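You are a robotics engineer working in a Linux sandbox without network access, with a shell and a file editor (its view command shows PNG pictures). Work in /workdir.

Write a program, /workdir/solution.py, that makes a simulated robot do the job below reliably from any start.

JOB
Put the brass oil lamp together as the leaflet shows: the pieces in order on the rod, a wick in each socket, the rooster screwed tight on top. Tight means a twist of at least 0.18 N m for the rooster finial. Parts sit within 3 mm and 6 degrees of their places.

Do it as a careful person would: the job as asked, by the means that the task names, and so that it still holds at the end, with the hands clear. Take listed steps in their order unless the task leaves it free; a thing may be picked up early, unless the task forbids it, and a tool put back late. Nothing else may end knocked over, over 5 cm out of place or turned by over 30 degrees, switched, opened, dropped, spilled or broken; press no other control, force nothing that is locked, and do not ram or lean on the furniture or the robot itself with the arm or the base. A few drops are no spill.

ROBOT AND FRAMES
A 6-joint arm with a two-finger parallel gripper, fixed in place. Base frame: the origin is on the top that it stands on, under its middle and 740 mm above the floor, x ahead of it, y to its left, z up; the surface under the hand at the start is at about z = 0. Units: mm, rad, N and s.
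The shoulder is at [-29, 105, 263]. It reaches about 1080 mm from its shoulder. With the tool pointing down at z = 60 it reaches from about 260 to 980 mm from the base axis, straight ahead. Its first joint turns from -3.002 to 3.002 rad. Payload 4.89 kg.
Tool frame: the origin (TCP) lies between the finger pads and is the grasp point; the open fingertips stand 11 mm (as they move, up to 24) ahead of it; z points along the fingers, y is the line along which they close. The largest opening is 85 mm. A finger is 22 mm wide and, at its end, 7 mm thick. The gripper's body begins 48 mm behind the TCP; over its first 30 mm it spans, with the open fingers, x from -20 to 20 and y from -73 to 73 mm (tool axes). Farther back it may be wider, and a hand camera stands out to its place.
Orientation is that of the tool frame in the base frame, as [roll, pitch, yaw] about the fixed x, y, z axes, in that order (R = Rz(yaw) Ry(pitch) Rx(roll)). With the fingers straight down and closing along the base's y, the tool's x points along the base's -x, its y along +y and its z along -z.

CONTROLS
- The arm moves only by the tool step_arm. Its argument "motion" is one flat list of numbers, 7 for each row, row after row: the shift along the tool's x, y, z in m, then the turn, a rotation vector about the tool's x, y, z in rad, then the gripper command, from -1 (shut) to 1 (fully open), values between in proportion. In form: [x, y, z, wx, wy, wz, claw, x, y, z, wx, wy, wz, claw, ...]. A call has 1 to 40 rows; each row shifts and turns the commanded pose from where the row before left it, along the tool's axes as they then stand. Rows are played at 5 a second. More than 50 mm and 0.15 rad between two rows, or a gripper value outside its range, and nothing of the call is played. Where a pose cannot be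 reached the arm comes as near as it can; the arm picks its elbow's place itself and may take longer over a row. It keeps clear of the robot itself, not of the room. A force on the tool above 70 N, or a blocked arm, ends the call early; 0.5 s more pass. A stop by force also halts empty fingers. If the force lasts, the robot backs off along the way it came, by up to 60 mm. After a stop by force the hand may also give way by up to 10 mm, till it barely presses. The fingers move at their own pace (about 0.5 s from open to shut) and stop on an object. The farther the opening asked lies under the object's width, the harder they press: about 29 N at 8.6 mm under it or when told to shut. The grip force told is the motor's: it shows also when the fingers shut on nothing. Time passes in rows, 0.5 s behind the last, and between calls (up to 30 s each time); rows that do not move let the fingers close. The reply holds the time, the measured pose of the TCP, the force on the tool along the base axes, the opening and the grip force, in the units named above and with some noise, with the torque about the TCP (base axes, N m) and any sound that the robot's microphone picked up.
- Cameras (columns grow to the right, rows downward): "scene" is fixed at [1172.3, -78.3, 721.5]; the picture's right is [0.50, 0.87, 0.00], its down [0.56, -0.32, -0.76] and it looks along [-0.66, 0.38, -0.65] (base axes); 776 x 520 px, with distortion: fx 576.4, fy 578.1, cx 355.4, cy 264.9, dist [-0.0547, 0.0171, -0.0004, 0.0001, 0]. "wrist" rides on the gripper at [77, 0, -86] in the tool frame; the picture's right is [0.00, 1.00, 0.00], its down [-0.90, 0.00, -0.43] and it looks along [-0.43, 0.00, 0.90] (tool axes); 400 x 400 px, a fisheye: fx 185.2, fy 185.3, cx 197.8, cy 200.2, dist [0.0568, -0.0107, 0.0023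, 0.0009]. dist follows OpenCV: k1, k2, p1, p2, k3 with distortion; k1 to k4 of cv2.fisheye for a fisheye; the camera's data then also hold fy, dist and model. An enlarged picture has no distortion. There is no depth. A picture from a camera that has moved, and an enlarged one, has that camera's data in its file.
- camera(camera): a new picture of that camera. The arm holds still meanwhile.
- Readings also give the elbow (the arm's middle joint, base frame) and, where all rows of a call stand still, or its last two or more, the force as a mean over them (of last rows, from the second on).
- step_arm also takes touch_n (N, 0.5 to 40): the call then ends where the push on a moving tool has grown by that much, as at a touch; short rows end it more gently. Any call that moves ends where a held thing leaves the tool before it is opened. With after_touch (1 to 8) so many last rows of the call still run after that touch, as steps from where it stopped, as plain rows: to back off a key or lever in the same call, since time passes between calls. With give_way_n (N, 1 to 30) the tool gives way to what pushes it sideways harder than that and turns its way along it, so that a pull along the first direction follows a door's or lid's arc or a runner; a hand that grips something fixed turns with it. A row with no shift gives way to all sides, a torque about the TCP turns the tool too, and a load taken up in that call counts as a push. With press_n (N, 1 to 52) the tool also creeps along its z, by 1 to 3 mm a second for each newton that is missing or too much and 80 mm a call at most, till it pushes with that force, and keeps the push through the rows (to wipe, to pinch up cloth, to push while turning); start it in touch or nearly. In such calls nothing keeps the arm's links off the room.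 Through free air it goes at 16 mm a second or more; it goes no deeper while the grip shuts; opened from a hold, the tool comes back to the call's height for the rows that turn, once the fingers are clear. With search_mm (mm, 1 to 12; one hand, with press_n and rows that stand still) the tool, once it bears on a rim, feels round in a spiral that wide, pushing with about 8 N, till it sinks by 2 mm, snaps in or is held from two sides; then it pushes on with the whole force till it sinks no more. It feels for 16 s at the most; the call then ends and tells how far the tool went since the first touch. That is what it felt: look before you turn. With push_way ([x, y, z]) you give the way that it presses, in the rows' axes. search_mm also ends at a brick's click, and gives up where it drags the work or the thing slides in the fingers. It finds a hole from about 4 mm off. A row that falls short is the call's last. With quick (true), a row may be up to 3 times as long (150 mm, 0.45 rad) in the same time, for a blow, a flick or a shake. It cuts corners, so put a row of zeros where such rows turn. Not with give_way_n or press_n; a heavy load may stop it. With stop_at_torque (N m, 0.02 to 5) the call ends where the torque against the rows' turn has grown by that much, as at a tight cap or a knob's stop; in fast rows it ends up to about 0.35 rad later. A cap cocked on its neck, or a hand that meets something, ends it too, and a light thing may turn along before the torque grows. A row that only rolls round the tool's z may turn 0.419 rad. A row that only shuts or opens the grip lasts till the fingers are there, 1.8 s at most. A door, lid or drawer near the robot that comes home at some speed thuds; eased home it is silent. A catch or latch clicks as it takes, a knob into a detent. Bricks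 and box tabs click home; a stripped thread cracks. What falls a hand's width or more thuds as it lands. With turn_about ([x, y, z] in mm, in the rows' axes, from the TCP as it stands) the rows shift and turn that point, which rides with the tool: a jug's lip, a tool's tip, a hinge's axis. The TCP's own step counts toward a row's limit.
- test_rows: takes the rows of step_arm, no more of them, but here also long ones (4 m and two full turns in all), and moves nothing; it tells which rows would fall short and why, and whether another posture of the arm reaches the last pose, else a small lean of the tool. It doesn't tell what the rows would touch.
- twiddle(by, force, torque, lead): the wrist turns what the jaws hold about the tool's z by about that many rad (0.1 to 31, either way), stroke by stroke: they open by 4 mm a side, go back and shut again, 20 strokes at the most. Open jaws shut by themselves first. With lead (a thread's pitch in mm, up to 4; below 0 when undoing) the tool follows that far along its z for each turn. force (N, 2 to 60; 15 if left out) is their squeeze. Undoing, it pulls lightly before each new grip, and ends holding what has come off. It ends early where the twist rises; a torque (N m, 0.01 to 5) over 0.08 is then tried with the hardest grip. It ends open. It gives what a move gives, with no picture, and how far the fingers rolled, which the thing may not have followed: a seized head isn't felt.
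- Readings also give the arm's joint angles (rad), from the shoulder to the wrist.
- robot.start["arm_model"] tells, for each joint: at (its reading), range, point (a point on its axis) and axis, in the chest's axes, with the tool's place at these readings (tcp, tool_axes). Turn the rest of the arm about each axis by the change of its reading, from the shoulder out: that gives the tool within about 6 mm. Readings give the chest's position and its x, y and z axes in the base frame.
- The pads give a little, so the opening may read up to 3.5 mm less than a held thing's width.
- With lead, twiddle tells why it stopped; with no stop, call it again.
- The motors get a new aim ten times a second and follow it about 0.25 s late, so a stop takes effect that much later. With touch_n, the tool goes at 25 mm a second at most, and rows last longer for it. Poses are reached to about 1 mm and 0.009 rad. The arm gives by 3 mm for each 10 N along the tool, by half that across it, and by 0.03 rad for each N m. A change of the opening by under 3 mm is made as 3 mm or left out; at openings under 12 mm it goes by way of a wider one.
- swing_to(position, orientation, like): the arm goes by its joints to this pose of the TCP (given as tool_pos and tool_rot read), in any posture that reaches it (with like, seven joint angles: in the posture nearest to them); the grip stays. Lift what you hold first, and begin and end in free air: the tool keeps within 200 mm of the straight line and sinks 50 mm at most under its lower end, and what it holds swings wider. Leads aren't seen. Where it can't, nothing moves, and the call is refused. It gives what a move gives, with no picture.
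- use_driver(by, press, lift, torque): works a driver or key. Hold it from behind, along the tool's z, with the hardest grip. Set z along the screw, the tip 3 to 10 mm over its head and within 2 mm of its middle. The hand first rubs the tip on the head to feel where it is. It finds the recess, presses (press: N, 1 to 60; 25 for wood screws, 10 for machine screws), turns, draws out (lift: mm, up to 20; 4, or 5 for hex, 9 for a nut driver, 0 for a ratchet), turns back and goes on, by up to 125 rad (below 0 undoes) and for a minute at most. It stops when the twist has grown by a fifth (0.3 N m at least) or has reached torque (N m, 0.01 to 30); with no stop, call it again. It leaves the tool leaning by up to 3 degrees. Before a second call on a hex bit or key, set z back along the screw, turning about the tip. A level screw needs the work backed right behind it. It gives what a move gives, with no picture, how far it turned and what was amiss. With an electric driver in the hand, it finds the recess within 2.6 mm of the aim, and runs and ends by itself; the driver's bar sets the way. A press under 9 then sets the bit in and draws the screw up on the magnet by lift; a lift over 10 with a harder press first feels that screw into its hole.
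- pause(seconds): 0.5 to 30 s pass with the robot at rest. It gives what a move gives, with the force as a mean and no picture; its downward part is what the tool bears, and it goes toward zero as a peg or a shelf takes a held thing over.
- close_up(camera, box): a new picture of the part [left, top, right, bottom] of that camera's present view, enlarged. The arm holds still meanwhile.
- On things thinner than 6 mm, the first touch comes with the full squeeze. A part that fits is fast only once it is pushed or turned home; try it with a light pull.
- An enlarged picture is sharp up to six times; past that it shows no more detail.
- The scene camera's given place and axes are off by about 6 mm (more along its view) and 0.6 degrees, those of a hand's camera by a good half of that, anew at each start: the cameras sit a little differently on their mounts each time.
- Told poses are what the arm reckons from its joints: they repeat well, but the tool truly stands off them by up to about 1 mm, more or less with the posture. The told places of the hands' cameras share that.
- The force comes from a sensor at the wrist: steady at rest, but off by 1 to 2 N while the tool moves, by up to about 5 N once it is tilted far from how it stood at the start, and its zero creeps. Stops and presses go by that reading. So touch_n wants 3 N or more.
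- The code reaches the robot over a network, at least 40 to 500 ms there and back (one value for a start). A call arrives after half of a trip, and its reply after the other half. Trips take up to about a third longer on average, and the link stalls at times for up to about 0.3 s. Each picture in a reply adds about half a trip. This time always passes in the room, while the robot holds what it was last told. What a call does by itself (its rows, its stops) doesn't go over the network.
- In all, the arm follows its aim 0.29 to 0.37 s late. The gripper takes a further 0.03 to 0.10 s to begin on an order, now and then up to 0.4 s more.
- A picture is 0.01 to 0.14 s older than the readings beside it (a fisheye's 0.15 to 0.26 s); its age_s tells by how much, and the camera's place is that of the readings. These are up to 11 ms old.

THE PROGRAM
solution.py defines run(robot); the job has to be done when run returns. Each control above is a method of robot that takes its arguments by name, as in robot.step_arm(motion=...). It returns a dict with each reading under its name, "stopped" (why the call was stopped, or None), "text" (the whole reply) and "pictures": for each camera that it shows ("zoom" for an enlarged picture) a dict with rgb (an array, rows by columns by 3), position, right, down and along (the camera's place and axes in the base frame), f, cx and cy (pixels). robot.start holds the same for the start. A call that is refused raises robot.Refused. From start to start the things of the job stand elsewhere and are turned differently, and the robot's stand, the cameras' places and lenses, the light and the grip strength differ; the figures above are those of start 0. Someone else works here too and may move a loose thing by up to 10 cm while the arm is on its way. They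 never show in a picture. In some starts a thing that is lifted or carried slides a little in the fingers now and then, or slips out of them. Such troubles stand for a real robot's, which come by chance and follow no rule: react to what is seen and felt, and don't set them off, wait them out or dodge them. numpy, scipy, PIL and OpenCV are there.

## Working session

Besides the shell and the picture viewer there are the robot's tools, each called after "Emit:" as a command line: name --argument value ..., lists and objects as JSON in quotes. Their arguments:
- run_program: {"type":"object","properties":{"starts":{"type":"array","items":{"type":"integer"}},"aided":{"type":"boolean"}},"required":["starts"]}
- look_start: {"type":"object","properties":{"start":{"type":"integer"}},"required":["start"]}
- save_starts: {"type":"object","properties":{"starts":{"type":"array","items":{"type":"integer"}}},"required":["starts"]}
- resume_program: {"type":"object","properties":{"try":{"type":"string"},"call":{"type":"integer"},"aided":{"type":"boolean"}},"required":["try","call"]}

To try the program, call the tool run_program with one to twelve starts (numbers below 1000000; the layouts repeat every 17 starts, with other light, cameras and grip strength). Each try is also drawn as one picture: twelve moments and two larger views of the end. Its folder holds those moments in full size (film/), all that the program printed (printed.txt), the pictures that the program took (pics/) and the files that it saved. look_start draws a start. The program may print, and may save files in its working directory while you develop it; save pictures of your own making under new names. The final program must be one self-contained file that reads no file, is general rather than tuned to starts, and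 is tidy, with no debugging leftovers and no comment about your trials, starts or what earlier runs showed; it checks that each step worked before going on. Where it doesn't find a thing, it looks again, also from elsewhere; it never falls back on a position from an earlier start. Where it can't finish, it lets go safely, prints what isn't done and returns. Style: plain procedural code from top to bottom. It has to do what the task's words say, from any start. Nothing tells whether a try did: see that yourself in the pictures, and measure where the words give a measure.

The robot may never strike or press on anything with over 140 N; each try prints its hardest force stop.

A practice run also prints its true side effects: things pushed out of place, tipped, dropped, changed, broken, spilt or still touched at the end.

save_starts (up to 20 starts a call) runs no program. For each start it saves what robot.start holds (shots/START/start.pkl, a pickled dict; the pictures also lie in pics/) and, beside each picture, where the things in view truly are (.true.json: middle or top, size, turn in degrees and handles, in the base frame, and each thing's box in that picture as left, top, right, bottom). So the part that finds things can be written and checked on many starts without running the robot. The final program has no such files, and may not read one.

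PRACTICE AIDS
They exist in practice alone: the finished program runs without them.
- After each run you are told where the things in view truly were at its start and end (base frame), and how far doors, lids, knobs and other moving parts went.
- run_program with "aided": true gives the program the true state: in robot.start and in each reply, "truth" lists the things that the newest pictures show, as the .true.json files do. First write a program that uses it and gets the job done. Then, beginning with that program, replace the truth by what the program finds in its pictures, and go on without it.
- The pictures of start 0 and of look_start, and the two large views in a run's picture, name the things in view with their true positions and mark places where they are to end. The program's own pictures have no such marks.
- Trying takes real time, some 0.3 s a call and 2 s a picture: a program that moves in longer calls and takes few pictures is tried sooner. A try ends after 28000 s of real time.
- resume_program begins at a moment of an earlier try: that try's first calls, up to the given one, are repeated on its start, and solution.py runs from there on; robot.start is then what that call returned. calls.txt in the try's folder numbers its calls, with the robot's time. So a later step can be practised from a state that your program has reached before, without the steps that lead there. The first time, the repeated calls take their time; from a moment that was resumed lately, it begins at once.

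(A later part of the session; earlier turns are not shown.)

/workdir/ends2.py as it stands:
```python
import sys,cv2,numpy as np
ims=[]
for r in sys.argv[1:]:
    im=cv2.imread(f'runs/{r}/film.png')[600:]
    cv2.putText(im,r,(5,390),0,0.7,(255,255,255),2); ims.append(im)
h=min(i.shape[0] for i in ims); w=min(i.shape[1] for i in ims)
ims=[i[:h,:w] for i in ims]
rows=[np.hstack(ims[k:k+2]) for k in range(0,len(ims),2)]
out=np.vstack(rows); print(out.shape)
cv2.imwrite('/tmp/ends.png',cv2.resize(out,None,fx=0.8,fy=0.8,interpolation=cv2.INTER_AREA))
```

Emit:
run_program --starts '[4072,4073,4074,4075,4076,4077,4078,4079,4080,4081,4082,4083]' --aided false

```text
start 4072: the program ran to its end; ended at 940 s after 469 calls; force stops 0; side effects: none; picture: runs/064_start4072/film.png
truly, at the start (base frame, mm): oil lamp foot middle [522.0, 368.0, 119.0], turned -168.0 degrees; tall baluster middle [460.0, 176.0, 24.0], turned 72.0 degrees; flat lamp collar middle [693.0, 322.0, 7.0], turned -56.0 degrees; large oil dish middle [256.0, 279.0, 14.0], turned 69.0 degrees; ball bead middle [293.0, 431.0, 13.0], turned 2.0 degrees; waisted baluster middle [701.0, -11.0, 16.0], turned 108.0 degrees; small oil dish middle [831.0, 290.0, 12.0], turned -116.0 degrees; cone bead middle [418.0, 94.0, 10.0], turned 27.0 degrees; lamp wick middle [605.0, 185.0, 18.0], turned 83.0 degrees; lamp wick middle [639.0, 448.0, 18.0], turned -160.0 degrees; lamp wick middle [550.0, 240.0, 18.0], turned -105.0 degrees; lamp wick middle [630.0, 501.0, 18.0], turned 123.0 degrees; lamp wick middle [781.0, 474.0, 18.0], turned 145.0 degrees; rooster finial middle [615.0, 98.0, 10.0], turned 60.0 degrees
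truly, at the end (base frame, mm): oil lamp foot middle [522.0, 368.0, 119.0], turned -168.0 degrees; tall baluster middle [522.0, 368.0, 64.0], turned 17.0 degrees; large oil dish middle [520.0, 363.0, 114.0], turned -31.0 degrees; ball bead middle [523.0, 368.0, 141.0], turned -68.0 degrees; waisted baluster middle [523.0, 368.0, 170.0], turned 149.0 degrees; small oil dish middle [519.0, 369.0, 197.0], turned -104.0 degrees; cone bead middle [522.0, 368.0, 219.0], turned 61.0 degrees; lamp wick middle [551.0, 335.0, 123.0], turned 134.0 degrees; lamp wick middle [520.0, 411.0, 123.0], turned -35.0 degrees; lamp wick middle [500.0, 331.0, 123.0], turned -155.0 degrees; lamp wick middle [481.0, 378.0, 123.0], turned -39.0 degrees; lamp wick middle [563.0, 384.0, 123.0], turned -120.0 degrees; rooster finial middle [523.0, 367.0, 261.0], turned 119.0 degrees; lamp leaflet middle [278.0, 590.0, 133.0], turned 0.0 degrees
The lamp is assembled and the rooster is tight.

start 4073: the program ran to its end; ended at 1044 s after 529 calls; force stops 0; side effects: none; picture: runs/064_start4073/film.png
truly, at the start (base frame, mm): oil lamp foot middle [801.0, -205.0, 119.0], turned -68.0 degrees; tall baluster middle [816.0, 64.0, 24.0], turned 178.0 degrees; flat lamp collar middle [1068.0, -28.0, 7.0], turned 75.0 degrees; large oil dish middle [555.0, -91.0, 14.0], turned -21.0 degrees; ball bead middle [626.0, 45.0, 13.0], turned 62.0 degrees; waisted baluster middle [973.0, -166.0, 16.0], turned 107.0 degrees; small oil dish middle [1076.0, -191.0, 12.0], turned 58.0 degrees; cone bead middle [792.0, -72.0, 10.0], turned -112.0 degrees; lamp wick middle [853.0, -45.0, 18.0], turned 161.0 degrees; lamp wick middle [767.0, 26.0, 18.0], turned -120.0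 degrees; lamp wick middle [811.0, -16.0, 18.0], turned -15.0 degrees; lamp wick middle [908.0, 54.0, 18.0], turned 23.0 degrees; lamp wick middle [933.0, 20.0, 18.0], turned -110.0 degrees; rooster finial middle [895.0, 216.0, 10.0], turned 94.0 degrees; lamp leaflet middle [567.0, 253.0, 133.0], turned -3.0 degrees
truly, at the end (base frame, mm): oil lamp foot middle [777.0, -179.0, 119.0], turned -68.0 degrees; tall baluster middle [777.0, -179.0, 64.0], turned 148.0 degrees; large oil dish middle [775.0, -184.0, 114.0], turned -27.0 degrees; ball bead middle [777.0, -180.0, 141.0], turned 58.0 degrees; waisted baluster middle [777.0, -179.0, 170.0], turned 25.0 degrees; small oil dish middle [779.0, -182.0, 197.0], turned 43.0 degrees; cone bead middle [777.0, -179.0, 219.0], turned -13.0 degrees; lamp wick middle [735.0, -173.0, 123.0], turned -168.0 degrees; lamp wick middle [758.0, -218.0, 123.0], turned -58.0 degrees; lamp wick middle [815.0, -159.0, 123.0], turned -179.0 degrees; lamp wick middle [770.0, -137.0, 123.0], turned -10.0 degrees; lamp wick middle [808.0, -209.0, 123.0], turned 133.0 degrees; rooster finial middle [778.0, -178.0, 261.0], turned -116.0 degrees
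The lamp is assembled and the rooster is tight.

start 4074: the program ran to its end; ended at 1013 s after 493 calls; force stops 0; side effects: none; picture: runs/064_start4074/film.png
truly, at the start (base frame, mm): oil lamp foot middle [344.0, 181.0, 119.0], turned -172.0 degrees; tall baluster middle [415.0, 336.0, 24.0], turned 116.0 degrees; flat lamp collar middle [796.0, 126.0, 7.0], turned -65.0 degrees; large oil dish middle [170.0, 371.0, 14.0], turned -54.0 degrees; ball bead middle [311.0, 383.0, 13.0], turned -46.0 degrees; waisted baluster middle [727.0, 542.0, 16.0], turned 147.0 degrees; small oil dish middle [858.0, 308.0, 12.0], turned 92.0 degrees; cone bead middle [569.0, 303.0, 10.0], turned -71.0 degrees; lamp wick middle [706.0, 368.0, 18.0], turned 10.0 degrees; lamp wick middle [726.0, 478.0, 18.0], turned 101.0 degrees; lamp wick middle [639.0, 67.0, 18.0], turned -82.0 degrees; lamp wick middle [681.0, 276.0, 18.0], turned -151.0 degrees; lamp wick middle [605.0, 256.0, 18.0], turned 175.0 degrees; rooster finial middle [483.0, 141.0, 10.0], turned 75.0 degrees; lamp leaflet middle [213.0, 595.0, 133.0], turned 0.0 degrees
truly, at the end (base frame, mm): oil lamp foot middle [373.0, 154.0, 119.0], turned -171.0 degrees; tall baluster middle [373.0, 154.0, 64.0], turned 168.0 degrees; large oil dish middle [376.0, 149.0, 114.0], turned 31.0 degrees; ball bead middle [373.0, 153.0, 141.0], turned -117.0 degrees; waisted baluster middle [374.0, 153.0, 170.0], turned -154.0 degrees; small oil dish middle [374.0, 157.0, 197.0], turned 174.0 degrees; cone bead middle [373.0, 153.0, 219.0], turned -82.0 degrees; lamp wick middle [377.0, 196.0, 123.0], turned -85.0 degrees; lamp wick middle [396.0, 116.0, 123.0], turned 28.0 degrees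; lamp wick middle [416.0, 164.0, 123.0], turned 30.0 degrees; lamp wick middle [346.0, 121.0, 123.0], turned -52.0 degrees; rooster finial middle [373.0, 155.0, 261.0], turned -81.0 degrees
The lamp is assembled and the rooster is tight.

start 4075: the program ran to its end; ended at 1050 s after 527 calls; force stops 0; side effects: none; picture: runs/064_start4075/film.png
truly, at the start (base frame, mm): oil lamp foot middle [584.0, -196.0, 119.0], turned -43.0 degrees; tall baluster middle [381.0, -274.0, 24.0], turned 108.0 degrees; flat lamp collar middle [868.0, -233.0, 7.0], turned -168.0 degrees; large oil dish middle [430.0, -54.0, 14.0], turned 86.0 degrees; ball bead middle [560.0, -322.0, 13.0], turned -127.0 degrees; waisted baluster middle [688.0, -394.0, 16.0], turned 28.0 degrees; small oil dish middle [752.0, -564.0, 12.0], turned -49.0 degrees; cone bead middle [428.0, -413.0, 10.0], turned 17.0 degrees; lamp wick middle [912.0, -423.0, 18.0], turned 15.0 degrees; lamp wick middle [913.0, -291.0, 18.0], turned 55.0 degrees; lamp wick middle [658.0, -317.0, 18.0], turned 174.0 degrees; lamp wick middle [639.0, -379.0, 18.0], turned -5.0 degrees; lamp wick middle [681.0, -279.0, 18.0], turned 7.0 degrees; rooster finial middle [680.0, -485.0, 10.0], turned 121.0 degrees
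truly, at the end (base frame, mm): oil lamp foot middle [583.0, -197.0, 119.0], turned -43.0 degrees; tall baluster middle [583.0, -197.0, 64.0], turned 67.0 degrees; large oil dish middle [587.0, -193.0, 114.0], turned 138.0 degrees; ball bead middle [583.0, -197.0, 141.0], turned 151.0 degrees; waisted baluster middle [583.0, -197.0, 170.0], turned 132.0 degrees; small oil dish middle [583.0, -200.0, 197.0], turned -7.0 degrees; cone bead middle [583.0, -197.0, 219.0], turned 92.0 degrees; lamp wick middle [562.0, -159.0, 123.0], turned -16.0 degrees; lamp wick middle [578.0, -239.0, 123.0], turned 105.0 degrees; lamp wick middle [622.0, -214.0, 123.0], turned -82.0 degrees; lamp wick middle [541.0, -206.0, 123.0], turned 26.0 degrees; lamp wick middle [612.0, -165.0, 123.0], turned 126.0 degrees; rooster finial middle [584.0, -196.0, 261.0], turned -124.0 degrees; lamp leaflet middle [537.0, 203.0, 133.0], turned -53.0 degrees
Trouble: the hand met something on its way down to the large dish.
Trouble: the cone bead has slipped out of the fingers.
The lamp is assembled and the rooster is tight.

start 4076: the program ran to its end; ended at 1131 s after 503 calls; force stops 0; side effects: none; picture: runs/064_start4076/film.png
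truly, at the start (base frame, mm): oil lamp foot middle [219.0, 493.0, 119.0], turned 112.0 degrees; tall baluster middle [128.0, 243.0, 24.0], turned -159.0 degrees; flat lamp collar middle [333.0, 388.0, 7.0], turned 73.0 degrees; large oil dish middle [-13.0, 420.0, 14.0], turned -129.0 degrees; ball bead middle [309.0, 267.0, 13.0], turned 83.0 degrees; waisted baluster middle [438.0, 485.0, 16.0], turned -135.0 degrees; small oil dish middle [603.0, 670.0, 12.0], turned 96.0 degrees; cone bead middle [-98.0, 310.0, 10.0], turned 79.0 degrees; lamp wick middle [240.0, 798.0, 18.0], turned 161.0 degrees; lamp wick middle [414.0, 714.0, 18.0], turned -24.0 degrees; lamp wick middle [455.0, 430.0, 18.0], turned 142.0 degrees; lamp wick middle [477.0, 790.0, 18.0], turned -179.0 degrees; lamp wick middle [498.0, 498.0, 18.0], turned 80.0 degrees; rooster finial middle [398.0, 601.0, 10.0], turned 172.0 degrees; lamp leaflet middle [-158.0, 554.0, 133.0], turned 45.0 degrees
truly, at the end (base frame, mm): oil lamp foot middle [218.0, 493.0, 119.0], turned 112.0 degrees; tall baluster middle [218.0, 493.0, 64.0], turned -50.0 degrees; large oil dish middle [222.0, 497.0, 114.0], turned 140.0 degrees; ball bead middle [218.0, 493.0, 141.0], turned 13.0 degrees; waisted baluster middle [218.0, 493.0, 170.0], turned -115.0 degrees; small oil dish middle [222.0, 492.0, 197.0], turned 68.0 degrees; cone bead middle [218.0, 493.0, 219.0], turned -105.0 degrees; lamp wick middle [195.0, 530.0, 123.0], turned -29.0 degrees; lamp wick middle [177.0, 483.0, 123.0], turned -70.0 degrees; lamp wick middle [215.0, 451.0, 123.0], turned 128.0 degrees; lamp wick middle [258.0, 477.0, 123.0], turned -91.0 degrees; lamp wick middle [246.0, 526.0, 123.0], turned -85.0 degrees; rooster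 finial middle [220.0, 492.0, 261.0], turned 150.0 degrees
Trouble: the rooster has slipped out of the fingers.
The lamp is assembled and the rooster is tight.

start 4077: the program ran to its end; ended at 1150 s after 582 calls; force stops 0; side effects: none; picture: runs/064_start4077/film.png
truly, at the start (base frame, mm): oil lamp foot middle [298.0, -536.0, 119.0], turned 178.0 degrees; tall baluster middle [226.0, -372.0, 24.0], turned 161.0 degrees; flat lamp collar middle [28.0, -625.0, 7.0], turned -127.0 degrees; large oil dish middle [401.0, -272.0, 14.0], turned 90.0 degrees; ball bead middle [244.0, -309.0, 13.0], turned 85.0 degrees; waisted baluster middle [399.0, -404.0, 16.0], turned 113.0 degrees; small oil dish middle [599.0, -700.0, 12.0], turned 164.0 degrees; cone bead middle [228.0, -101.0, 10.0], turned -107.0 degrees; lamp wick middle [345.0, -423.0, 18.0], turned 121.0 degrees; lamp wick middle [321.0, -686.0, 18.0], turned -145.0 degrees; lamp wick middle [544.0, -609.0, 18.0], turned -40.0 degrees; lamp wick middle [481.0, -616.0, 18.0], turned 142.0 degrees; lamp wick middle [181.0, -625.0, 18.0], turned -88.0 degrees; rooster finial middle [432.0, -544.0, 10.0], turned -126.0 degrees; wick rack middle [420.0, -700.0, 7.0], turned -90.0 degrees
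truly, at the end (base frame, mm): oil lamp foot middle [298.0, -535.0, 119.0], turned 178.0 degrees; tall baluster middle [298.0, -535.0, 64.0], turned -137.0 degrees; large oil dish middle [303.0, -534.0, 114.0], turned 99.0 degrees; ball bead middle [298.0, -535.0, 141.0], turned 165.0 degrees; waisted baluster middle [298.0, -535.0, 170.0], turned 132.0 degrees; small oil dish middle [300.0, -538.0, 197.0], turned 27.0 degrees; cone bead middle [298.0, -535.0, 219.0], turned -128.0 degrees; lamp wick middle [305.0, -493.0, 123.0], turned -177.0 degrees; lamp wick middle [267.0, -566.0, 123.0], turned -140.0 degrees; lamp wick middle [317.0, -573.0, 123.0], turned -23.0 degrees; lamp wick middle [340.0, -529.0, 123.0], turned -67.0 degrees; lamp wick middle [260.0, -516.0, 123.0], turned -180.0 degrees; rooster finial middle [299.0, -534.0, 261.0], turned -167.0 degrees; lamp leaflet middle [603.0, -217.0, 133.0], turned -88.0 degrees
Trouble: the tall baluster is not between the open fingers.
Trouble: the cone bead has slipped out of the fingers.
The lamp is assembled and the rooster is tight.

start 4078: the program ran to its end; ended at 1076 s after 490 calls; force stops 0; side effects: none; picture: runs/064_start4078/film.png
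truly, at the start (base frame, mm): oil lamp foot middle [311.0, -459.0, 119.0], turned 91.0 degrees; tall baluster middle [97.0, -395.0, 24.0], turned -8.0 degrees; flat lamp collar middle [246.0, -609.0, 7.0], turned -168.0 degrees; large oil dish middle [337.0, -179.0, 14.0], turned 109.0 degrees; ball bead middle [178.0, -412.0, 13.0], turned -52.0 degrees; waisted baluster middle [443.0, -476.0, 16.0], turned -101.0 degrees; small oil dish middle [279.0, -800.0, 12.0], turned -136.0 degrees; cone bead middle [149.0, -630.0, 10.0], turned -19.0 degrees; lamp wick middle [477.0, -416.0, 18.0], turned 149.0 degrees; lamp wick middle [105.0, -694.0, 18.0], turned 92.0 degrees; lamp wick middle [363.0, -361.0, 18.0], turned 135.0 degrees; lamp wick middle [595.0, -581.0, 18.0], turned 74.0 degrees; lamp wick middle [366.0, -709.0, 18.0], turned -149.0 degrees; rooster finial middle [41.0, -673.0, 10.0], turned -81.0 degrees; lamp leaflet middle [542.0, -174.0, 133.0], turned -89.0 degrees; wick rack middle [420.0, -700.0, 7.0], turned -90.0 degrees
truly, at the end (base frame, mm): oil lamp foot middle [311.0, -459.0, 119.0], turned 91.0 degrees; tall baluster middle [311.0, -459.0, 64.0], turned 88.0 degrees; large oil dish middle [311.0, -465.0, 114.0], turned -4.0 degrees; ball bead middle [311.0, -459.0, 141.0], turned -142.0 degrees; waisted baluster middle [311.0, -459.0, 170.0], turned 48.0 degrees; small oil dish middle [309.0, -457.0, 197.0], turned -149.0 degrees; cone bead middle [311.0, -459.0, 219.0], turned 7.0 degrees; lamp wick middle [308.0, -503.0, 123.0], turned 143.0 degrees; lamp wick middle [269.0, -470.0, 123.0], turned -46.0 degrees; lamp wick middle [351.0, -476.0, 123.0], turned 33.0 degrees; lamp wick middle [288.0, -423.0, 123.0], turned -34.0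 degrees; lamp wick middle [339.0, -427.0, 123.0], turned -101.0 degrees; rooster finial middle [310.0, -460.0, 261.0], turned 17.0 degrees; lamp leaflet middle [542.0, -174.0, 133.0], turned -89.0 degrees
The lamp is assembled and the rooster is tight.

start 4079: the program ran to its end; ended at 1219 s after 535 calls; force stops 0; side effects: none; picture: runs/064_start4079/film.png
truly, at the start (base frame, mm): oil lamp foot middle [230.0, 580.0, 119.0], turned 46.0 degrees; tall baluster middle [367.0, 461.0, 24.0], turned -143.0 degrees; flat lamp collar middle [467.0, 452.0, 7.0], turned -169.0 degrees; large oil dish middle [16.0, 379.0, 14.0], turned 25.0 degrees; ball bead middle [301.0, 342.0, 13.0], turned -28.0 degrees; waisted baluster middle [112.0, 527.0, 16.0], turned -75.0 degrees; small oil dish middle [255.0, 922.0, 12.0], turned 140.0 degrees; cone bead middle [178.0, 301.0, 10.0], turned 31.0 degrees; lamp wick middle [60.0, 599.0, 18.0], turned 139.0 degrees; lamp wick middle [42.0, 660.0, 18.0], turned 46.0 degrees; lamp wick middle [212.0, 463.0, 18.0], turned 33.0 degrees; lamp wick middle [329.0, 618.0, 18.0], turned -159.0 degrees; lamp wick middle [541.0, 739.0, 18.0], turned -142.0 degrees; rooster finial middle [363.0, 766.0, 10.0], turned 176.0 degrees; lamp leaflet middle [-258.0, 496.0, 133.0], turned 39.0 degrees
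truly, at the end (base frame, mm): oil lamp foot middle [167.0, 605.0, 119.0], turned 44.0 degrees; tall baluster middle [168.0, 605.0, 64.0], turned -82.0 degrees; large oil dish middle [173.0, 605.0, 114.0], turned 81.0 degrees; ball bead middle [168.0, 605.0, 141.0], turned -80.0 degrees; waisted baluster middle [168.0, 605.0, 170.0], turned -56.0 degrees; small oil dish middle [171.0, 605.0, 197.0], turned 80.0 degrees; cone bead middle [168.0, 606.0, 219.0], turned 40.0 degrees; lamp wick middle [211.0, 599.0, 123.0], turned -22.0 degrees; lamp wick middle [137.0, 636.0, 123.0], turned 20.0 degrees; lamp wick middle [130.0, 586.0, 123.0], turned -31.0 degrees; lamp wick middle [187.0, 644.0, 123.0], turned -68.0 degrees; lamp wick middle [175.0, 563.0, 123.0], turned -109.0 degrees; rooster finial middle [166.0, 606.0, 261.0], turned -22.0 degrees
The lamp is assembled and the rooster is tight.

start 4080: the program ran to its end; ended at 994 s after 498 calls; force stops 0; side effects: none; picture: runs/064_start4080/film.png
truly, at the start (base frame, mm): oil lamp foot middle [500.0, 315.0, 119.0], turned 0.0 degrees; tall baluster middle [328.0, 290.0, 24.0], turned -16.0 degrees; flat lamp collar middle [457.0, 438.0, 7.0], turned 156.0 degrees; large oil dish middle [243.0, 412.0, 14.0], turned 85.0 degrees; ball bead middle [330.0, 58.0, 13.0], turned -45.0 degrees; waisted baluster middle [319.0, 147.0, 16.0], turned 93.0 degrees; small oil dish middle [856.0, 321.0, 12.0], turned -18.0 degrees; cone bead middle [215.0, 234.0, 10.0], turned 146.0 degrees; lamp wick middle [618.0, 202.0, 18.0], turned 31.0 degrees; lamp wick middle [721.0, 227.0, 18.0], turned 145.0 degrees; lamp wick middle [520.0, 166.0, 18.0], turned -19.0 degrees; lamp wick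 middle [547.0, 201.0, 18.0], turned 159.0 degrees; lamp wick middle [654.0, 311.0, 18.0], turned -144.0 degrees; rooster finial middle [561.0, 569.0, 10.0], turned 91.0 degrees
truly, at the end (base frame, mm): oil lamp foot middle [500.0, 315.0, 119.0], turned 0.0 degrees; tall baluster middle [500.0, 315.0, 64.0], turned -96.0 degrees; large oil dish middle [502.0, 310.0, 114.0], turned 18.0 degrees; ball bead middle [500.0, 315.0, 141.0], turned -157.0 degrees; waisted baluster middle [499.0, 315.0, 170.0], turned 17.0 degrees; small oil dish middle [500.0, 312.0, 197.0], turned 17.0 degrees; cone bead middle [499.0, 315.0, 219.0], turned 145.0 degrees; lamp wick middle [465.0, 340.0, 123.0], turned -82.0 degrees; lamp wick middle [465.0, 289.0, 123.0], turned 161.0 degrees; lamp wick middle [513.0, 274.0, 123.0], turned 19.0 degrees; lamp wick middle [543.0, 314.0, 123.0], turned -102.0 degrees; lamp wick middle [513.0, 356.0, 123.0], turned -44.0 degrees; rooster finial middle [499.0, 316.0, 261.0], turned -67.0 degrees; lamp leaflet middle [230.0, 604.0, 133.0], turned 0.0 degrees
Trouble: the cone bead is not between the open fingers.
The lamp is assembled and the rooster is tight.

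start 4081: the program ran to its end; ended at 943 s after 459 calls; force stops 0; side effects: none; picture: runs/064_start4081/film.png
truly, at the start (base frame, mm): oil lamp foot middle [572.0, -283.0, 119.0], turned -47.0 degrees; tall baluster middle [406.0, -141.0, 24.0], turned 37.0 degrees; flat lamp collar middle [609.0, -532.0, 7.0], turned -107.0 degrees; large oil dish middle [427.0, 67.0, 14.0], turned -51.0 degrees; ball bead middle [476.0, -98.0, 13.0], turned -118.0 degrees; waisted baluster middle [760.0, -501.0, 16.0], turned 15.0 degrees; small oil dish middle [838.0, -434.0, 12.0], turned -51.0 degrees; cone bead middle [339.0, -56.0, 10.0], turned 103.0 degrees; lamp wick middle [730.0, -437.0, 18.0], turned 126.0 degrees; lamp wick middle [644.0, -166.0, 18.0], turned 22.0 degrees; lamp wick middle [772.0, -320.0, 18.0], turned 160.0 degrees; lamp wick middle [652.0, -340.0, 18.0], turned 55.0 degrees; lamp wick middle [506.0, -443.0, 18.0], turned -73.0 degrees; rooster finial middle [388.0, -359.0, 10.0], turned -62.0 degrees
truly, at the end (base frame, mm): oil lamp foot middle [571.0, -283.0, 119.0], turned -48.0 degrees; tall baluster middle [571.0, -283.0, 64.0], turned -52.0 degrees; large oil dish middle [569.0, -278.0, 114.0], turned -160.0 degrees; ball bead middle [571.0, -283.0, 141.0], turned -90.0 degrees; waisted baluster middle [571.0, -283.0, 170.0], turned -35.0 degrees; small oil dish middle [568.0, -283.0, 197.0], turned -89.0 degrees; cone bead middle [571.0, -283.0, 219.0], turned -109.0 degrees; lamp wick middle [528.0, -285.0, 123.0], turned -132.0 degrees; lamp wick middle [607.0, -307.0, 123.0], turned -104.0 degrees; lamp wick middle [560.0, -325.0, 123.0], turned 13.0 degrees; lamp wick middle [605.0, -257.0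, 123.0], turned 121.0 degrees; lamp wick middle [556.0, -243.0, 123.0], turned -144.0 degrees; rooster finial middle [572.0, -282.0, 261.0], turned -133.0 degrees
The lamp is assembled and the rooster is tight.

start 4082: the program ran to its end; ended at 1012 s after 513 calls; force stops 0; side effects: none; picture: runs/064_start4082/film.png
truly, at the start (base frame, mm): oil lamp foot middle [460.0, 349.0, 119.0], turned -17.0 degrees; tall baluster middle [563.0, 102.0, 24.0], turned 107.0 degrees; flat lamp collar middle [615.0, 553.0, 7.0], turned 21.0 degrees; large oil dish middle [247.0, 332.0, 14.0], turned 6.0 degrees; ball bead middle [363.0, 79.0, 13.0], turned -50.0 degrees; waisted baluster middle [686.0, 538.0, 16.0], turned 175.0 degrees; small oil dish middle [921.0, 457.0, 12.0], turned 152.0 degrees; cone bead middle [375.0, 150.0, 10.0], turned -72.0 degrees; lamp wick middle [532.0, 514.0, 18.0], turned 144.0 degrees; lamp wick middle [510.0, 156.0, 18.0], turned -160.0 degrees; lamp wick middle [748.0, 317.0, 18.0], turned 165.0 degrees; lamp wick middle [655.0, 482.0, 18.0], turned 31.0 degrees; lamp wick middle [613.0, 107.0, 18.0], turned -63.0 degrees; rooster finial middle [498.0, 215.0, 10.0], turned 74.0 degrees
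truly, at the end (base frame, mm): oil lamp foot middle [459.0, 348.0, 119.0], turned -17.0 degrees; tall baluster middle [459.0, 349.0, 64.0], turned 152.0 degrees; large oil dish middle [454.0, 347.0, 114.0], turned -77.0 degrees; ball bead middle [459.0, 349.0, 141.0], turned -107.0 degrees; waisted baluster middle [460.0, 348.0, 170.0], turned 62.0 degrees; small oil dish middle [462.0, 351.0, 197.0], turned 139.0 degrees; cone bead middle [460.0, 348.0, 219.0], turned -73.0 degrees; lamp wick middle [456.0, 305.0, 123.0], turned 50.0 degrees; lamp wick middle [487.0, 381.0, 123.0], turned 168.0 degrees; lamp wick middle [417.0, 338.0, 123.0], turned 148.0 degrees; lamp wick middle [499.0, 332.0, 123.0], turned 108.0 degrees; rooster finial middle [459.0, 350.0, 261.0], turned -58.0 degrees
Trouble: the large dish has slipped out of the fingers.
The lamp is assembled and the rooster is tight.

start 4083: the program ran to its end; ended at 1152 s after 546 calls; force stops 0; side effects: none; picture: runs/064_start4083/film.png
truly, at the start (base frame, mm): oil lamp foot middle [420.0, 108.0, 119.0], turned 176.0 degrees; tall baluster middle [353.0, 425.0, 24.0], turned 13.0 degrees; flat lamp collar middle [461.0, 266.0, 7.0], turned 23.0 degrees; large oil dish middle [218.0, 385.0, 14.0], turned 5.0 degrees; ball bead middle [260.0, 199.0, 13.0], turned 67.0 degrees; waisted baluster middle [584.0, 271.0, 16.0], turned -149.0 degrees; small oil dish middle [638.0, 167.0, 12.0], turned 175.0 degrees; cone bead middle [187.0, 215.0, 10.0], turned 4.0 degrees; lamp wick middle [673.0, 346.0, 18.0], turned 22.0 degrees; lamp wick middle [451.0, 445.0, 18.0], turned 0.0 degrees; lamp wick middle [838.0, 259.0, 18.0], turned -2.0 degrees; lamp wick middle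 [613.0, 366.0, 18.0], turned -176.0 degrees; lamp wick middle [761.0, 600.0, 18.0], turned 160.0 degrees; rooster finial middle [378.0, 281.0, 10.0], turned 71.0 degrees; lamp leaflet middle [247.0, 592.0, 133.0], turned 5.0 degrees
truly, at the end (base frame, mm): oil lamp foot middle [420.0, 108.0, 119.0], turned 176.0 degrees; tall baluster middle [420.0, 108.0, 64.0], turned 23.0 degrees; large oil dish middle [418.0, 103.0, 114.0], turned -29.0 degrees; ball bead middle [421.0, 107.0, 141.0], turned 115.0 degrees; waisted baluster middle [420.0, 107.0, 170.0], turned -31.0 degrees; small oil dish middle [420.0, 111.0, 197.0], turned -173.0 degrees; cone bead middle [420.0, 107.0, 219.0], turned -58.0 degrees; lamp wick middle [400.0, 69.0, 123.0], turned -5.0 degrees; lamp wick middle [459.0, 126.0, 123.0], turned 124.0 degrees; lamp wick middle [415.0, 150.0, 123.0], turned -108.0 degrees; lamp wick middle [378.0, 116.0, 123.0], turned -113.0 degrees; lamp wick middle [450.0, 77.0, 123.0], turned -109.0 degrees; rooster finial middle [420.0, 109.0, 261.0], turned -89.0 degrees
Trouble: the cone bead has slipped out of the fingers.
The lamp is assembled and the rooster is tight.
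```

```bash
cd /workdir && cmp solution.py v/sol_064.py && echo same && ls runs | tail -15 && python ends2.py 064_start40{72,73,74,75,76,77} && cp /tmp/ends.png /tmp/ends_a.png && python ends2.py 064_start40{78,79,80,81,82,83} && cp /tmp/ends.png /tmp/ends_b.png
```

```text
same
063_start4069
063_start4070
063_start4071
064_start4072
064_start4073
064_start4074
064_start4075
064_start4076
064_start4077
064_start4078
064_start4079
064_start4080
064_start4081
064_start4082
064_start4083
(1200, 2560, 3)
(1200, 2560, 3)
```

View /tmp/ends_a.png

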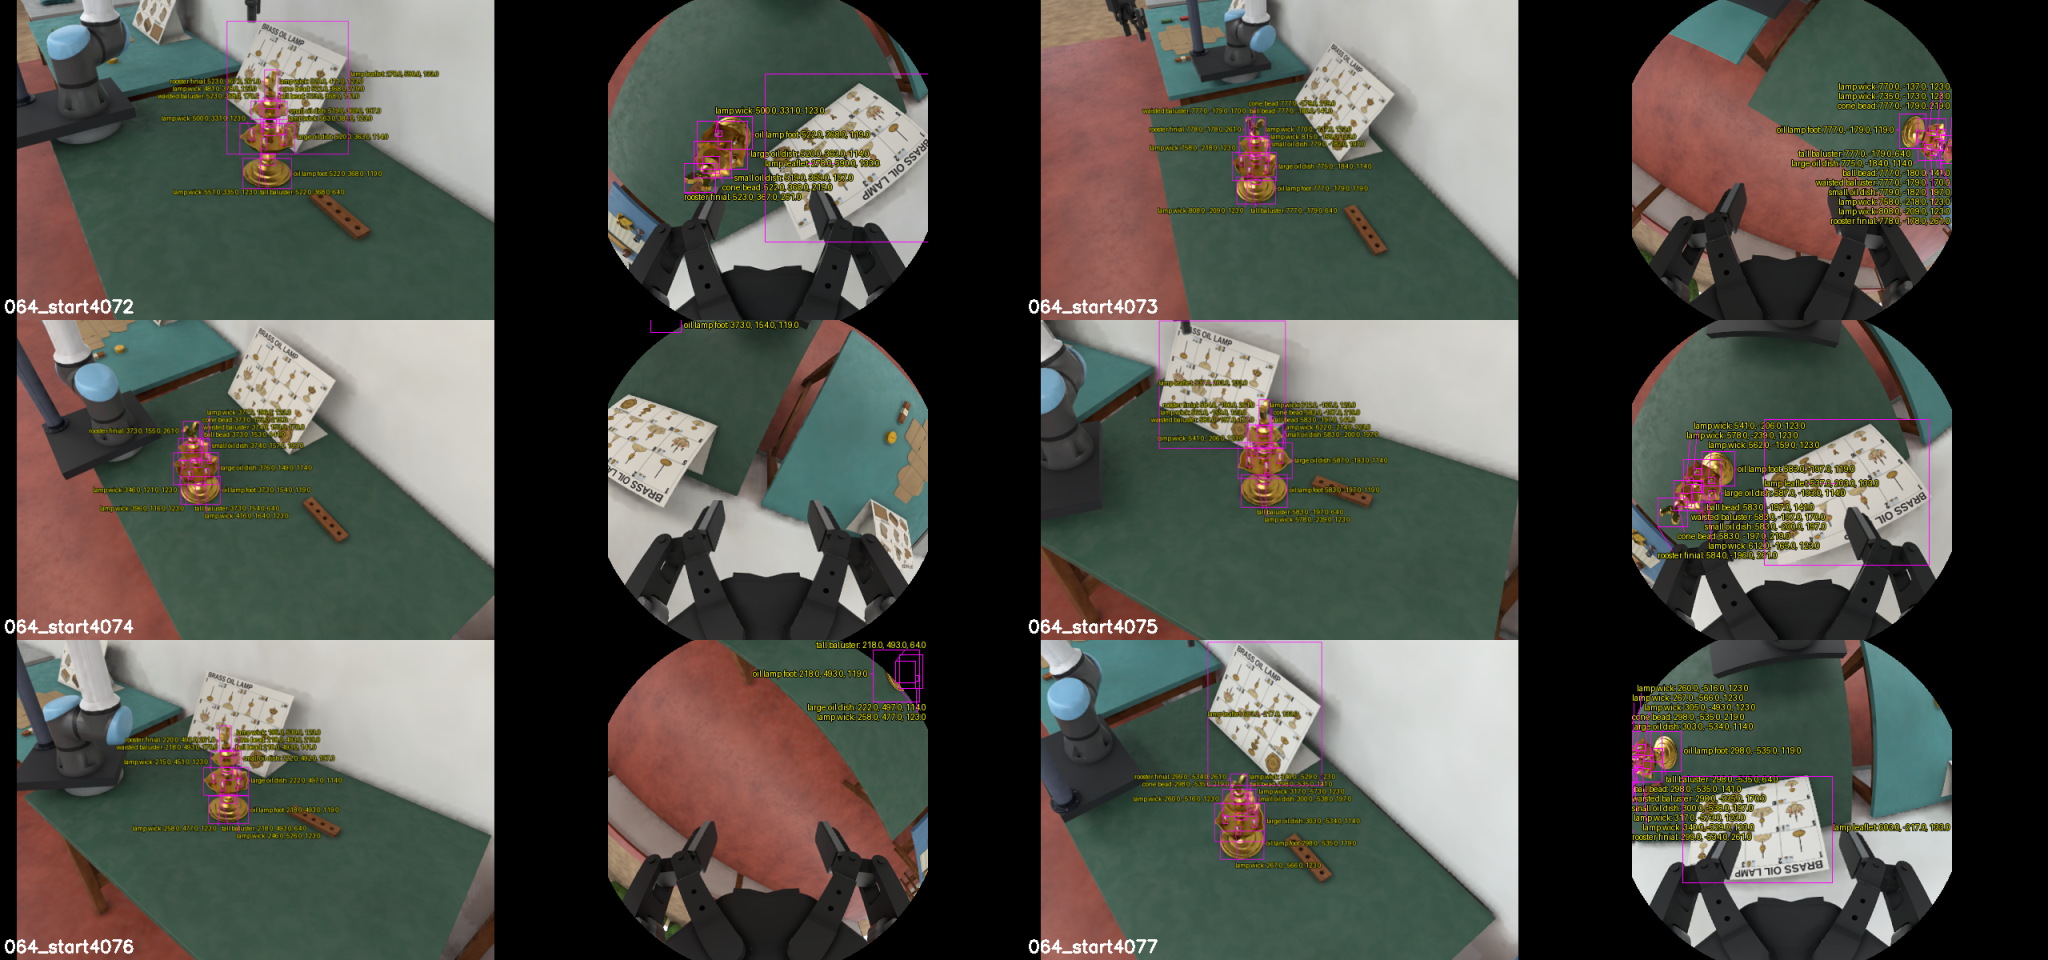

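View /tmp/ends_b.png

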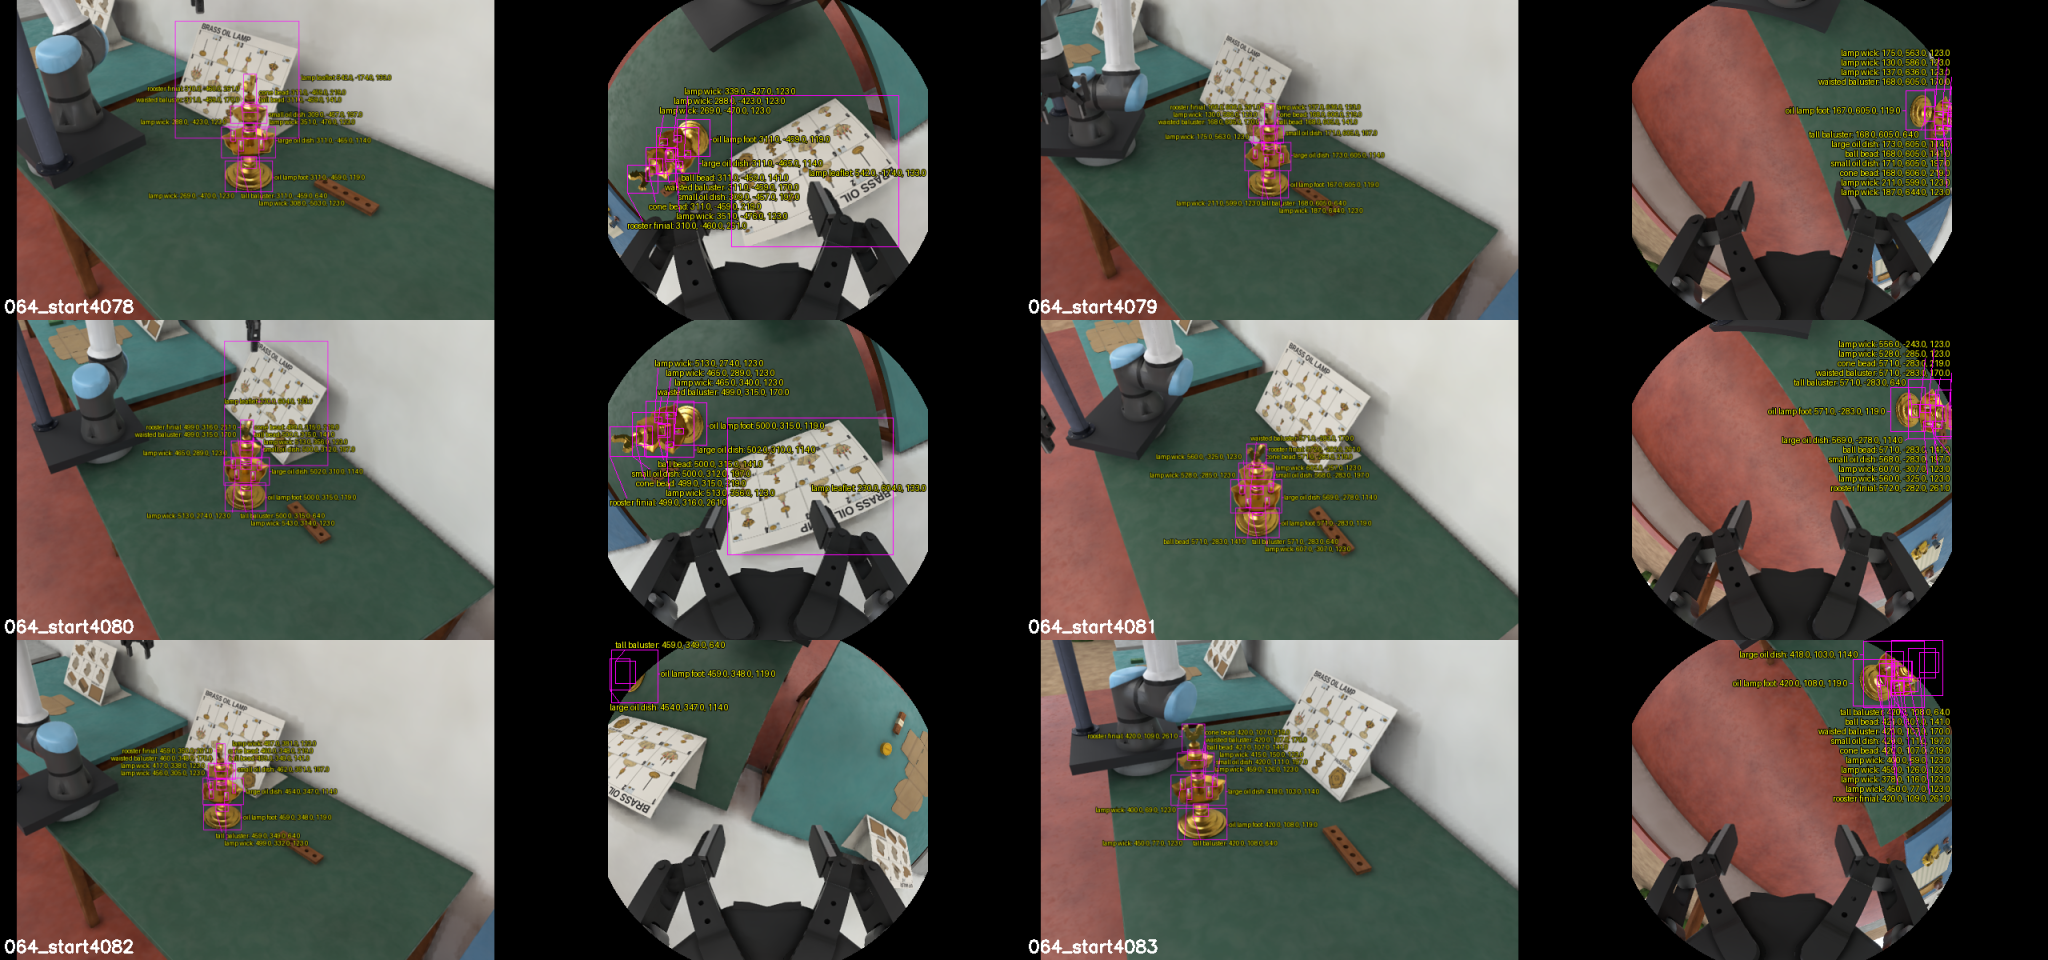

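```bash
cd /workdir && for s in 4074 4075 4079 4082; do echo "=== $s"; ls runs/064_start$s; cat runs/064_start$s/printed.txt; ls runs/064_start$s/pics | wc -l; done; cat ends2.py
```

```text
=== 4074
calls.txt
film
film.png
pics
printed.txt
solution.py
The lamp is assembled and the rooster is tight.
266
=== 4075
calls.txt
film
film.png
pics
printed.txt
solution.py
Trouble: the hand met something on its way down to the large dish.
Trouble: the cone bead has slipped out of the fingers.
The lamp is assembled and the rooster is tight.
316
=== 4079
calls.txt
film
film.png
pics
printed.txt
solution.py
The lamp is assembled and the rooster is tight.
326
=== 4082
calls.txt
film
film.png
pics
printed.txt
solution.py
Trouble: the large dish has slipped out of the fingers.
The lamp is assembled and the rooster is tight.
282
import sys,cv2,numpy as np
ims=[]
for r in sys.argv[1:]:
    im=cv2.imread(f'runs/{r}/film.png')[600:]
    cv2.putText(im,r,(5,390),0,0.7,(255,255,255),2); ims.append(im)
h=min(i.shape[0] for i in ims); w=min(i.shape[1] for i in ims)
ims=[i[:h,:w] for i in ims]
rows=[np.hstack(ims[k:k+2]) for k in range(0,len(ims),2)]
out=np.vstack(rows); print(out.shape)
cv2.imwrite('/tmp/ends.png',cv2.resize(out,None,fx=0.8,fy=0.8,interpolation=cv2.INTER_AREA))
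```

```bash
cd /workdir && for s in 4074 4082; do echo "=== $s"; ls runs/064_start$s/pics/*.png | xargs -n1 basename | tr '\n' ' '; echo; done; echo; head -40 runs/064_start4079/calls.txt | cut -c1-160; ls runs/064_start4079/pics/*.png | xargs -n1 basename | head -40 | tr '\n' ' '; ls runs/064_start4079/film; ls *.py
```

```text
=== 4074
000_scene.png 000_wrist.png 002_scene.png 004_scene.png 005_zoom.png 006_zoom.png 007_zoom.png 008_zoom.png 009_zoom.png 010_zoom.png 011_zoom.png 013_zoom.png 014_zoom.png 015_zoom.png 016_zoom.png 017_zoom.png 018_zoom.png 021_zoom.png 022_scene.png 025_scene.png 026_zoom.png 027_zoom.png 028_zoom.png 029_zoom.png 030_zoom.png 031_zoom.png 032_zoom.png 034_zoom.png 035_zoom.png 036_zoom.png 037_zoom.png 038_zoom.png 050_zoom.png 052_zoom.png 061_zoom.png 065_zoom.png 068_zoom.png 070_zoom.png 072_zoom.png 073_zoom.png 086_zoom.png 089_zoom.png 097_zoom.png 101_zoom.png 103_zoom.png 105_zoom.png 108_zoom.png 109_zoom.png 121_zoom.png 125_zoom.png 133_zoom.png 136_zoom.png 139_zoom.png 141_zoom.png 143_zoom.png 144_zoom.png 156_zoom.png 158_zoom.png 166_zoom.png 169_zoom.png 172_zoom.png 174_zoom.png 183_zoom.png 185_zoom.png 193_zoom.png 196_zoom.png 199_zoom.png 201_zoom.png 214_zoom.png 216_zoom.png 224_zoom.png 227_zoom.png 229_zoom.png 231_zoom.png 240_zoom.png 242_zoom.png 250_zoom.png 253_zoom.png 255_zoom.png 257_zoom.png 266_zoom.png 268_zoom.png 276_zoom.png 279_zoom.png 281_zoom.png 283_zoom.png 292_zoom.png 294_zoom.png 301_zoom.png 305_zoom.png 307_zoom.png 309_zoom.png 311_zoom.png 312_zoom.png 323_zoom.png 325_zoom.png 332_zoom.png 335_zoom.png 338_zoom.png 340_zoom.png 342_zoom.png 343_zoom.png 353_zoom.png 356_zoom.png 363_zoom.png 366_zoom.png 368_zoom.png 370_zoom.png 372_zoom.png 373_zoom.png 384_zoom.png 385_zoom.png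 387_zoom.png 395_zoom.png 398_zoom.png 400_zoom.png 402_zoom.png 404_zoom.png 405_zoom.png 415_zoom.png 418_zoom.png 425_zoom.png 428_zoom.png 437_zoom.png 445_zoom.png 449_zoom.png 452_zoom.png 458_zoom.png 466_zoom.png 469_zoom.png 471_zoom.png 473_zoom.png 475_zoom.png 
=== 4082
000_scene.png 000_wrist.png 002_scene.png 004_scene.png 005_zoom.png 006_zoom.png 007_zoom.png 008_zoom.png 009_zoom.png 010_zoom.png 011_zoom.png 013_zoom.png 014_zoom.png 015_zoom.png 018_zoom.png 020_zoom.png 021_scene.png 024_scene.png 025_zoom.png 026_zoom.png 027_zoom.png 028_zoom.png 029_zoom.png 030_zoom.png 032_zoom.png 033_zoom.png 034_zoom.png 037_zoom.png 046_zoom.png 050_zoom.png 053_zoom.png 055_zoom.png 057_zoom.png 058_zoom.png 071_zoom.png 074_zoom.png 083_zoom.png 087_zoom.png 090_zoom.png 092_zoom.png 094_zoom.png 095_zoom.png 107_zoom.png 110_zoom.png 118_zoom.png 123_zoom.png 129_scene.png 130_zoom.png 131_zoom.png 132_zoom.png 133_zoom.png 134_zoom.png 135_zoom.png 136_zoom.png 137_zoom.png 138_zoom.png 141_zoom.png 149_zoom.png 153_zoom.png 155_zoom.png 158_zoom.png 160_zoom.png 161_zoom.png 172_zoom.png 174_zoom.png 182_zoom.png 185_zoom.png 188_zoom.png 190_zoom.png 199_zoom.png 201_zoom.png 209_zoom.png 213_zoom.png 215_zoom.png 218_zoom.png 226_zoom.png 229_zoom.png 236_zoom.png 240_zoom.png 243_zoom.png 245_zoom.png 253_zoom.png 256_zoom.png 263_zoom.png 267_zoom.png 270_zoom.png 272_zoom.png 280_zoom.png 283_zoom.png 290_zoom.png 293_zoom.png 295_zoom.png 298_zoom.png 306_zoom.png 308_zoom.png 316_zoom.png 320_zoom.png 322_zoom.png 324_zoom.png 326_zoom.png 327_zoom.png 339_zoom.png 341_zoom.png 349_zoom.png 353_zoom.png 355_zoom.png 357_zoom.png 359_zoom.png 360_zoom.png 371_zoom.png 373_zoom.png 380_zoom.png 385_zoom.png 387_zoom.png 389_zoom.png 391_zoom.png 392_zoom.png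 403_zoom.png 405_zoom.png 412_zoom.png 415_zoom.png 421_zoom.png 422_zoom.png 424_zoom.png 432_zoom.png 436_zoom.png 438_zoom.png 440_zoom.png 442_zoom.png 443_zoom.png 454_zoom.png 456_zoom.png 463_zoom.png 467_zoom.png 470_zoom.png 477_zoom.png 484_zoom.png 487_zoom.png 489_zoom.png 491_zoom.png 493_zoom.png 

1 2.3 s step_arm
2 2.8 s camera
3 10.8 s step_arm
4 11.3 s camera
5 12.1 s close_up
6 14.1 s close_up
7 16.0 s close_up
8 17.4 s close_up
9 18.5 s close_up
10 20.2 s close_up
11 21.7 s close_up
12 23.1 s close_up
13 24.6 s close_up
14 25.7 s close_up
15 26.6 s close_up
16 27.4 s close_up
17 35.2 s step_arm
18 35.7 s close_up
19 41.1 s step_arm
20 41.5 s camera
21 42.4 s close_up
22 44.2 s close_up
23 45.5 s close_up
24 46.7 s close_up
25 47.9 s close_up
26 49.1 s close_up
27 50.6 s close_up
28 51.7 s close_up
29 52.8 s close_up
30 53.6 s close_up
31 54.8 s close_up
32 60.2 s step_arm
33 60.7 s close_up
34 63.1 s step_arm
35 63.6 s close_up
36 64.8 s camera
37 70.4 s step_arm
38 70.8 s camera
39 71.6 s close_up
40 73.5 s close_up
000_scene.png 000_wrist.png 002_scene.png 005_scene.png 006_zoom.png 007_zoom.png 008_zoom.png 009_zoom.png 011_zoom.png 012_zoom.png 013_zoom.png 014_zoom.png 016_zoom.png 017_zoom.png 018_zoom.png 019_zoom.png 022_zoom.png 025_scene.png 026_zoom.png 027_zoom.png 028_zoom.png 029_zoom.png 031_zoom.png 032_zoom.png 033_zoom.png 034_zoom.png 035_zoom.png 037_zoom.png 038_zoom.png 041_zoom.png 043_zoom.png 044_scene.png 047_scene.png 048_zoom.png 049_zoom.png 050_zoom.png 051_zoom.png 053_zoom.png 054_zoom.png 055_zoom.png 00_0s.png
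01_42s.png
02_71s.png
03_112s.png
04_191s.png
05_272s.png
06_432s.png
07_571s.png
08_711s.png
09_878s.png
10_1033s.png
11_1219s.png
base0.py
cal1.py
cal2.py
cal3.py
cal4.py
cal5.py
cal6.py
cal7.py
cal8.py
calib.py
e1.py
ed.py
ends.py
ends2.py
kin.py
lastdish.py
lib.py
mont.py
rect.py
rp.py
slips.py
solution.py
sumr.py
t1.py
t10.py
t11.py
t12.py
t13.py
t14.py
t15.py
t2.py
t20.py
t21.py
t22.py
t23.py
t24.py
t25.py
t26.py
t27.py
t3.py
t30.py
t31.py
t32.py
t33.py
t34.py
t35.py
t36.py
t37.py
t38.py
t39.py
t4.py
t40.py
t41.py
t42.py
t43.py
t44.py
t45.py
t46.py
t47.py
t48.py
t49.py
t5.py
t50.py
t51.py
t52.py
t53.py
t54.py
t55.py
t6.py
t7.py
t8.py
t9.py
tru.pyxargs: basename: terminated by signal 13
```

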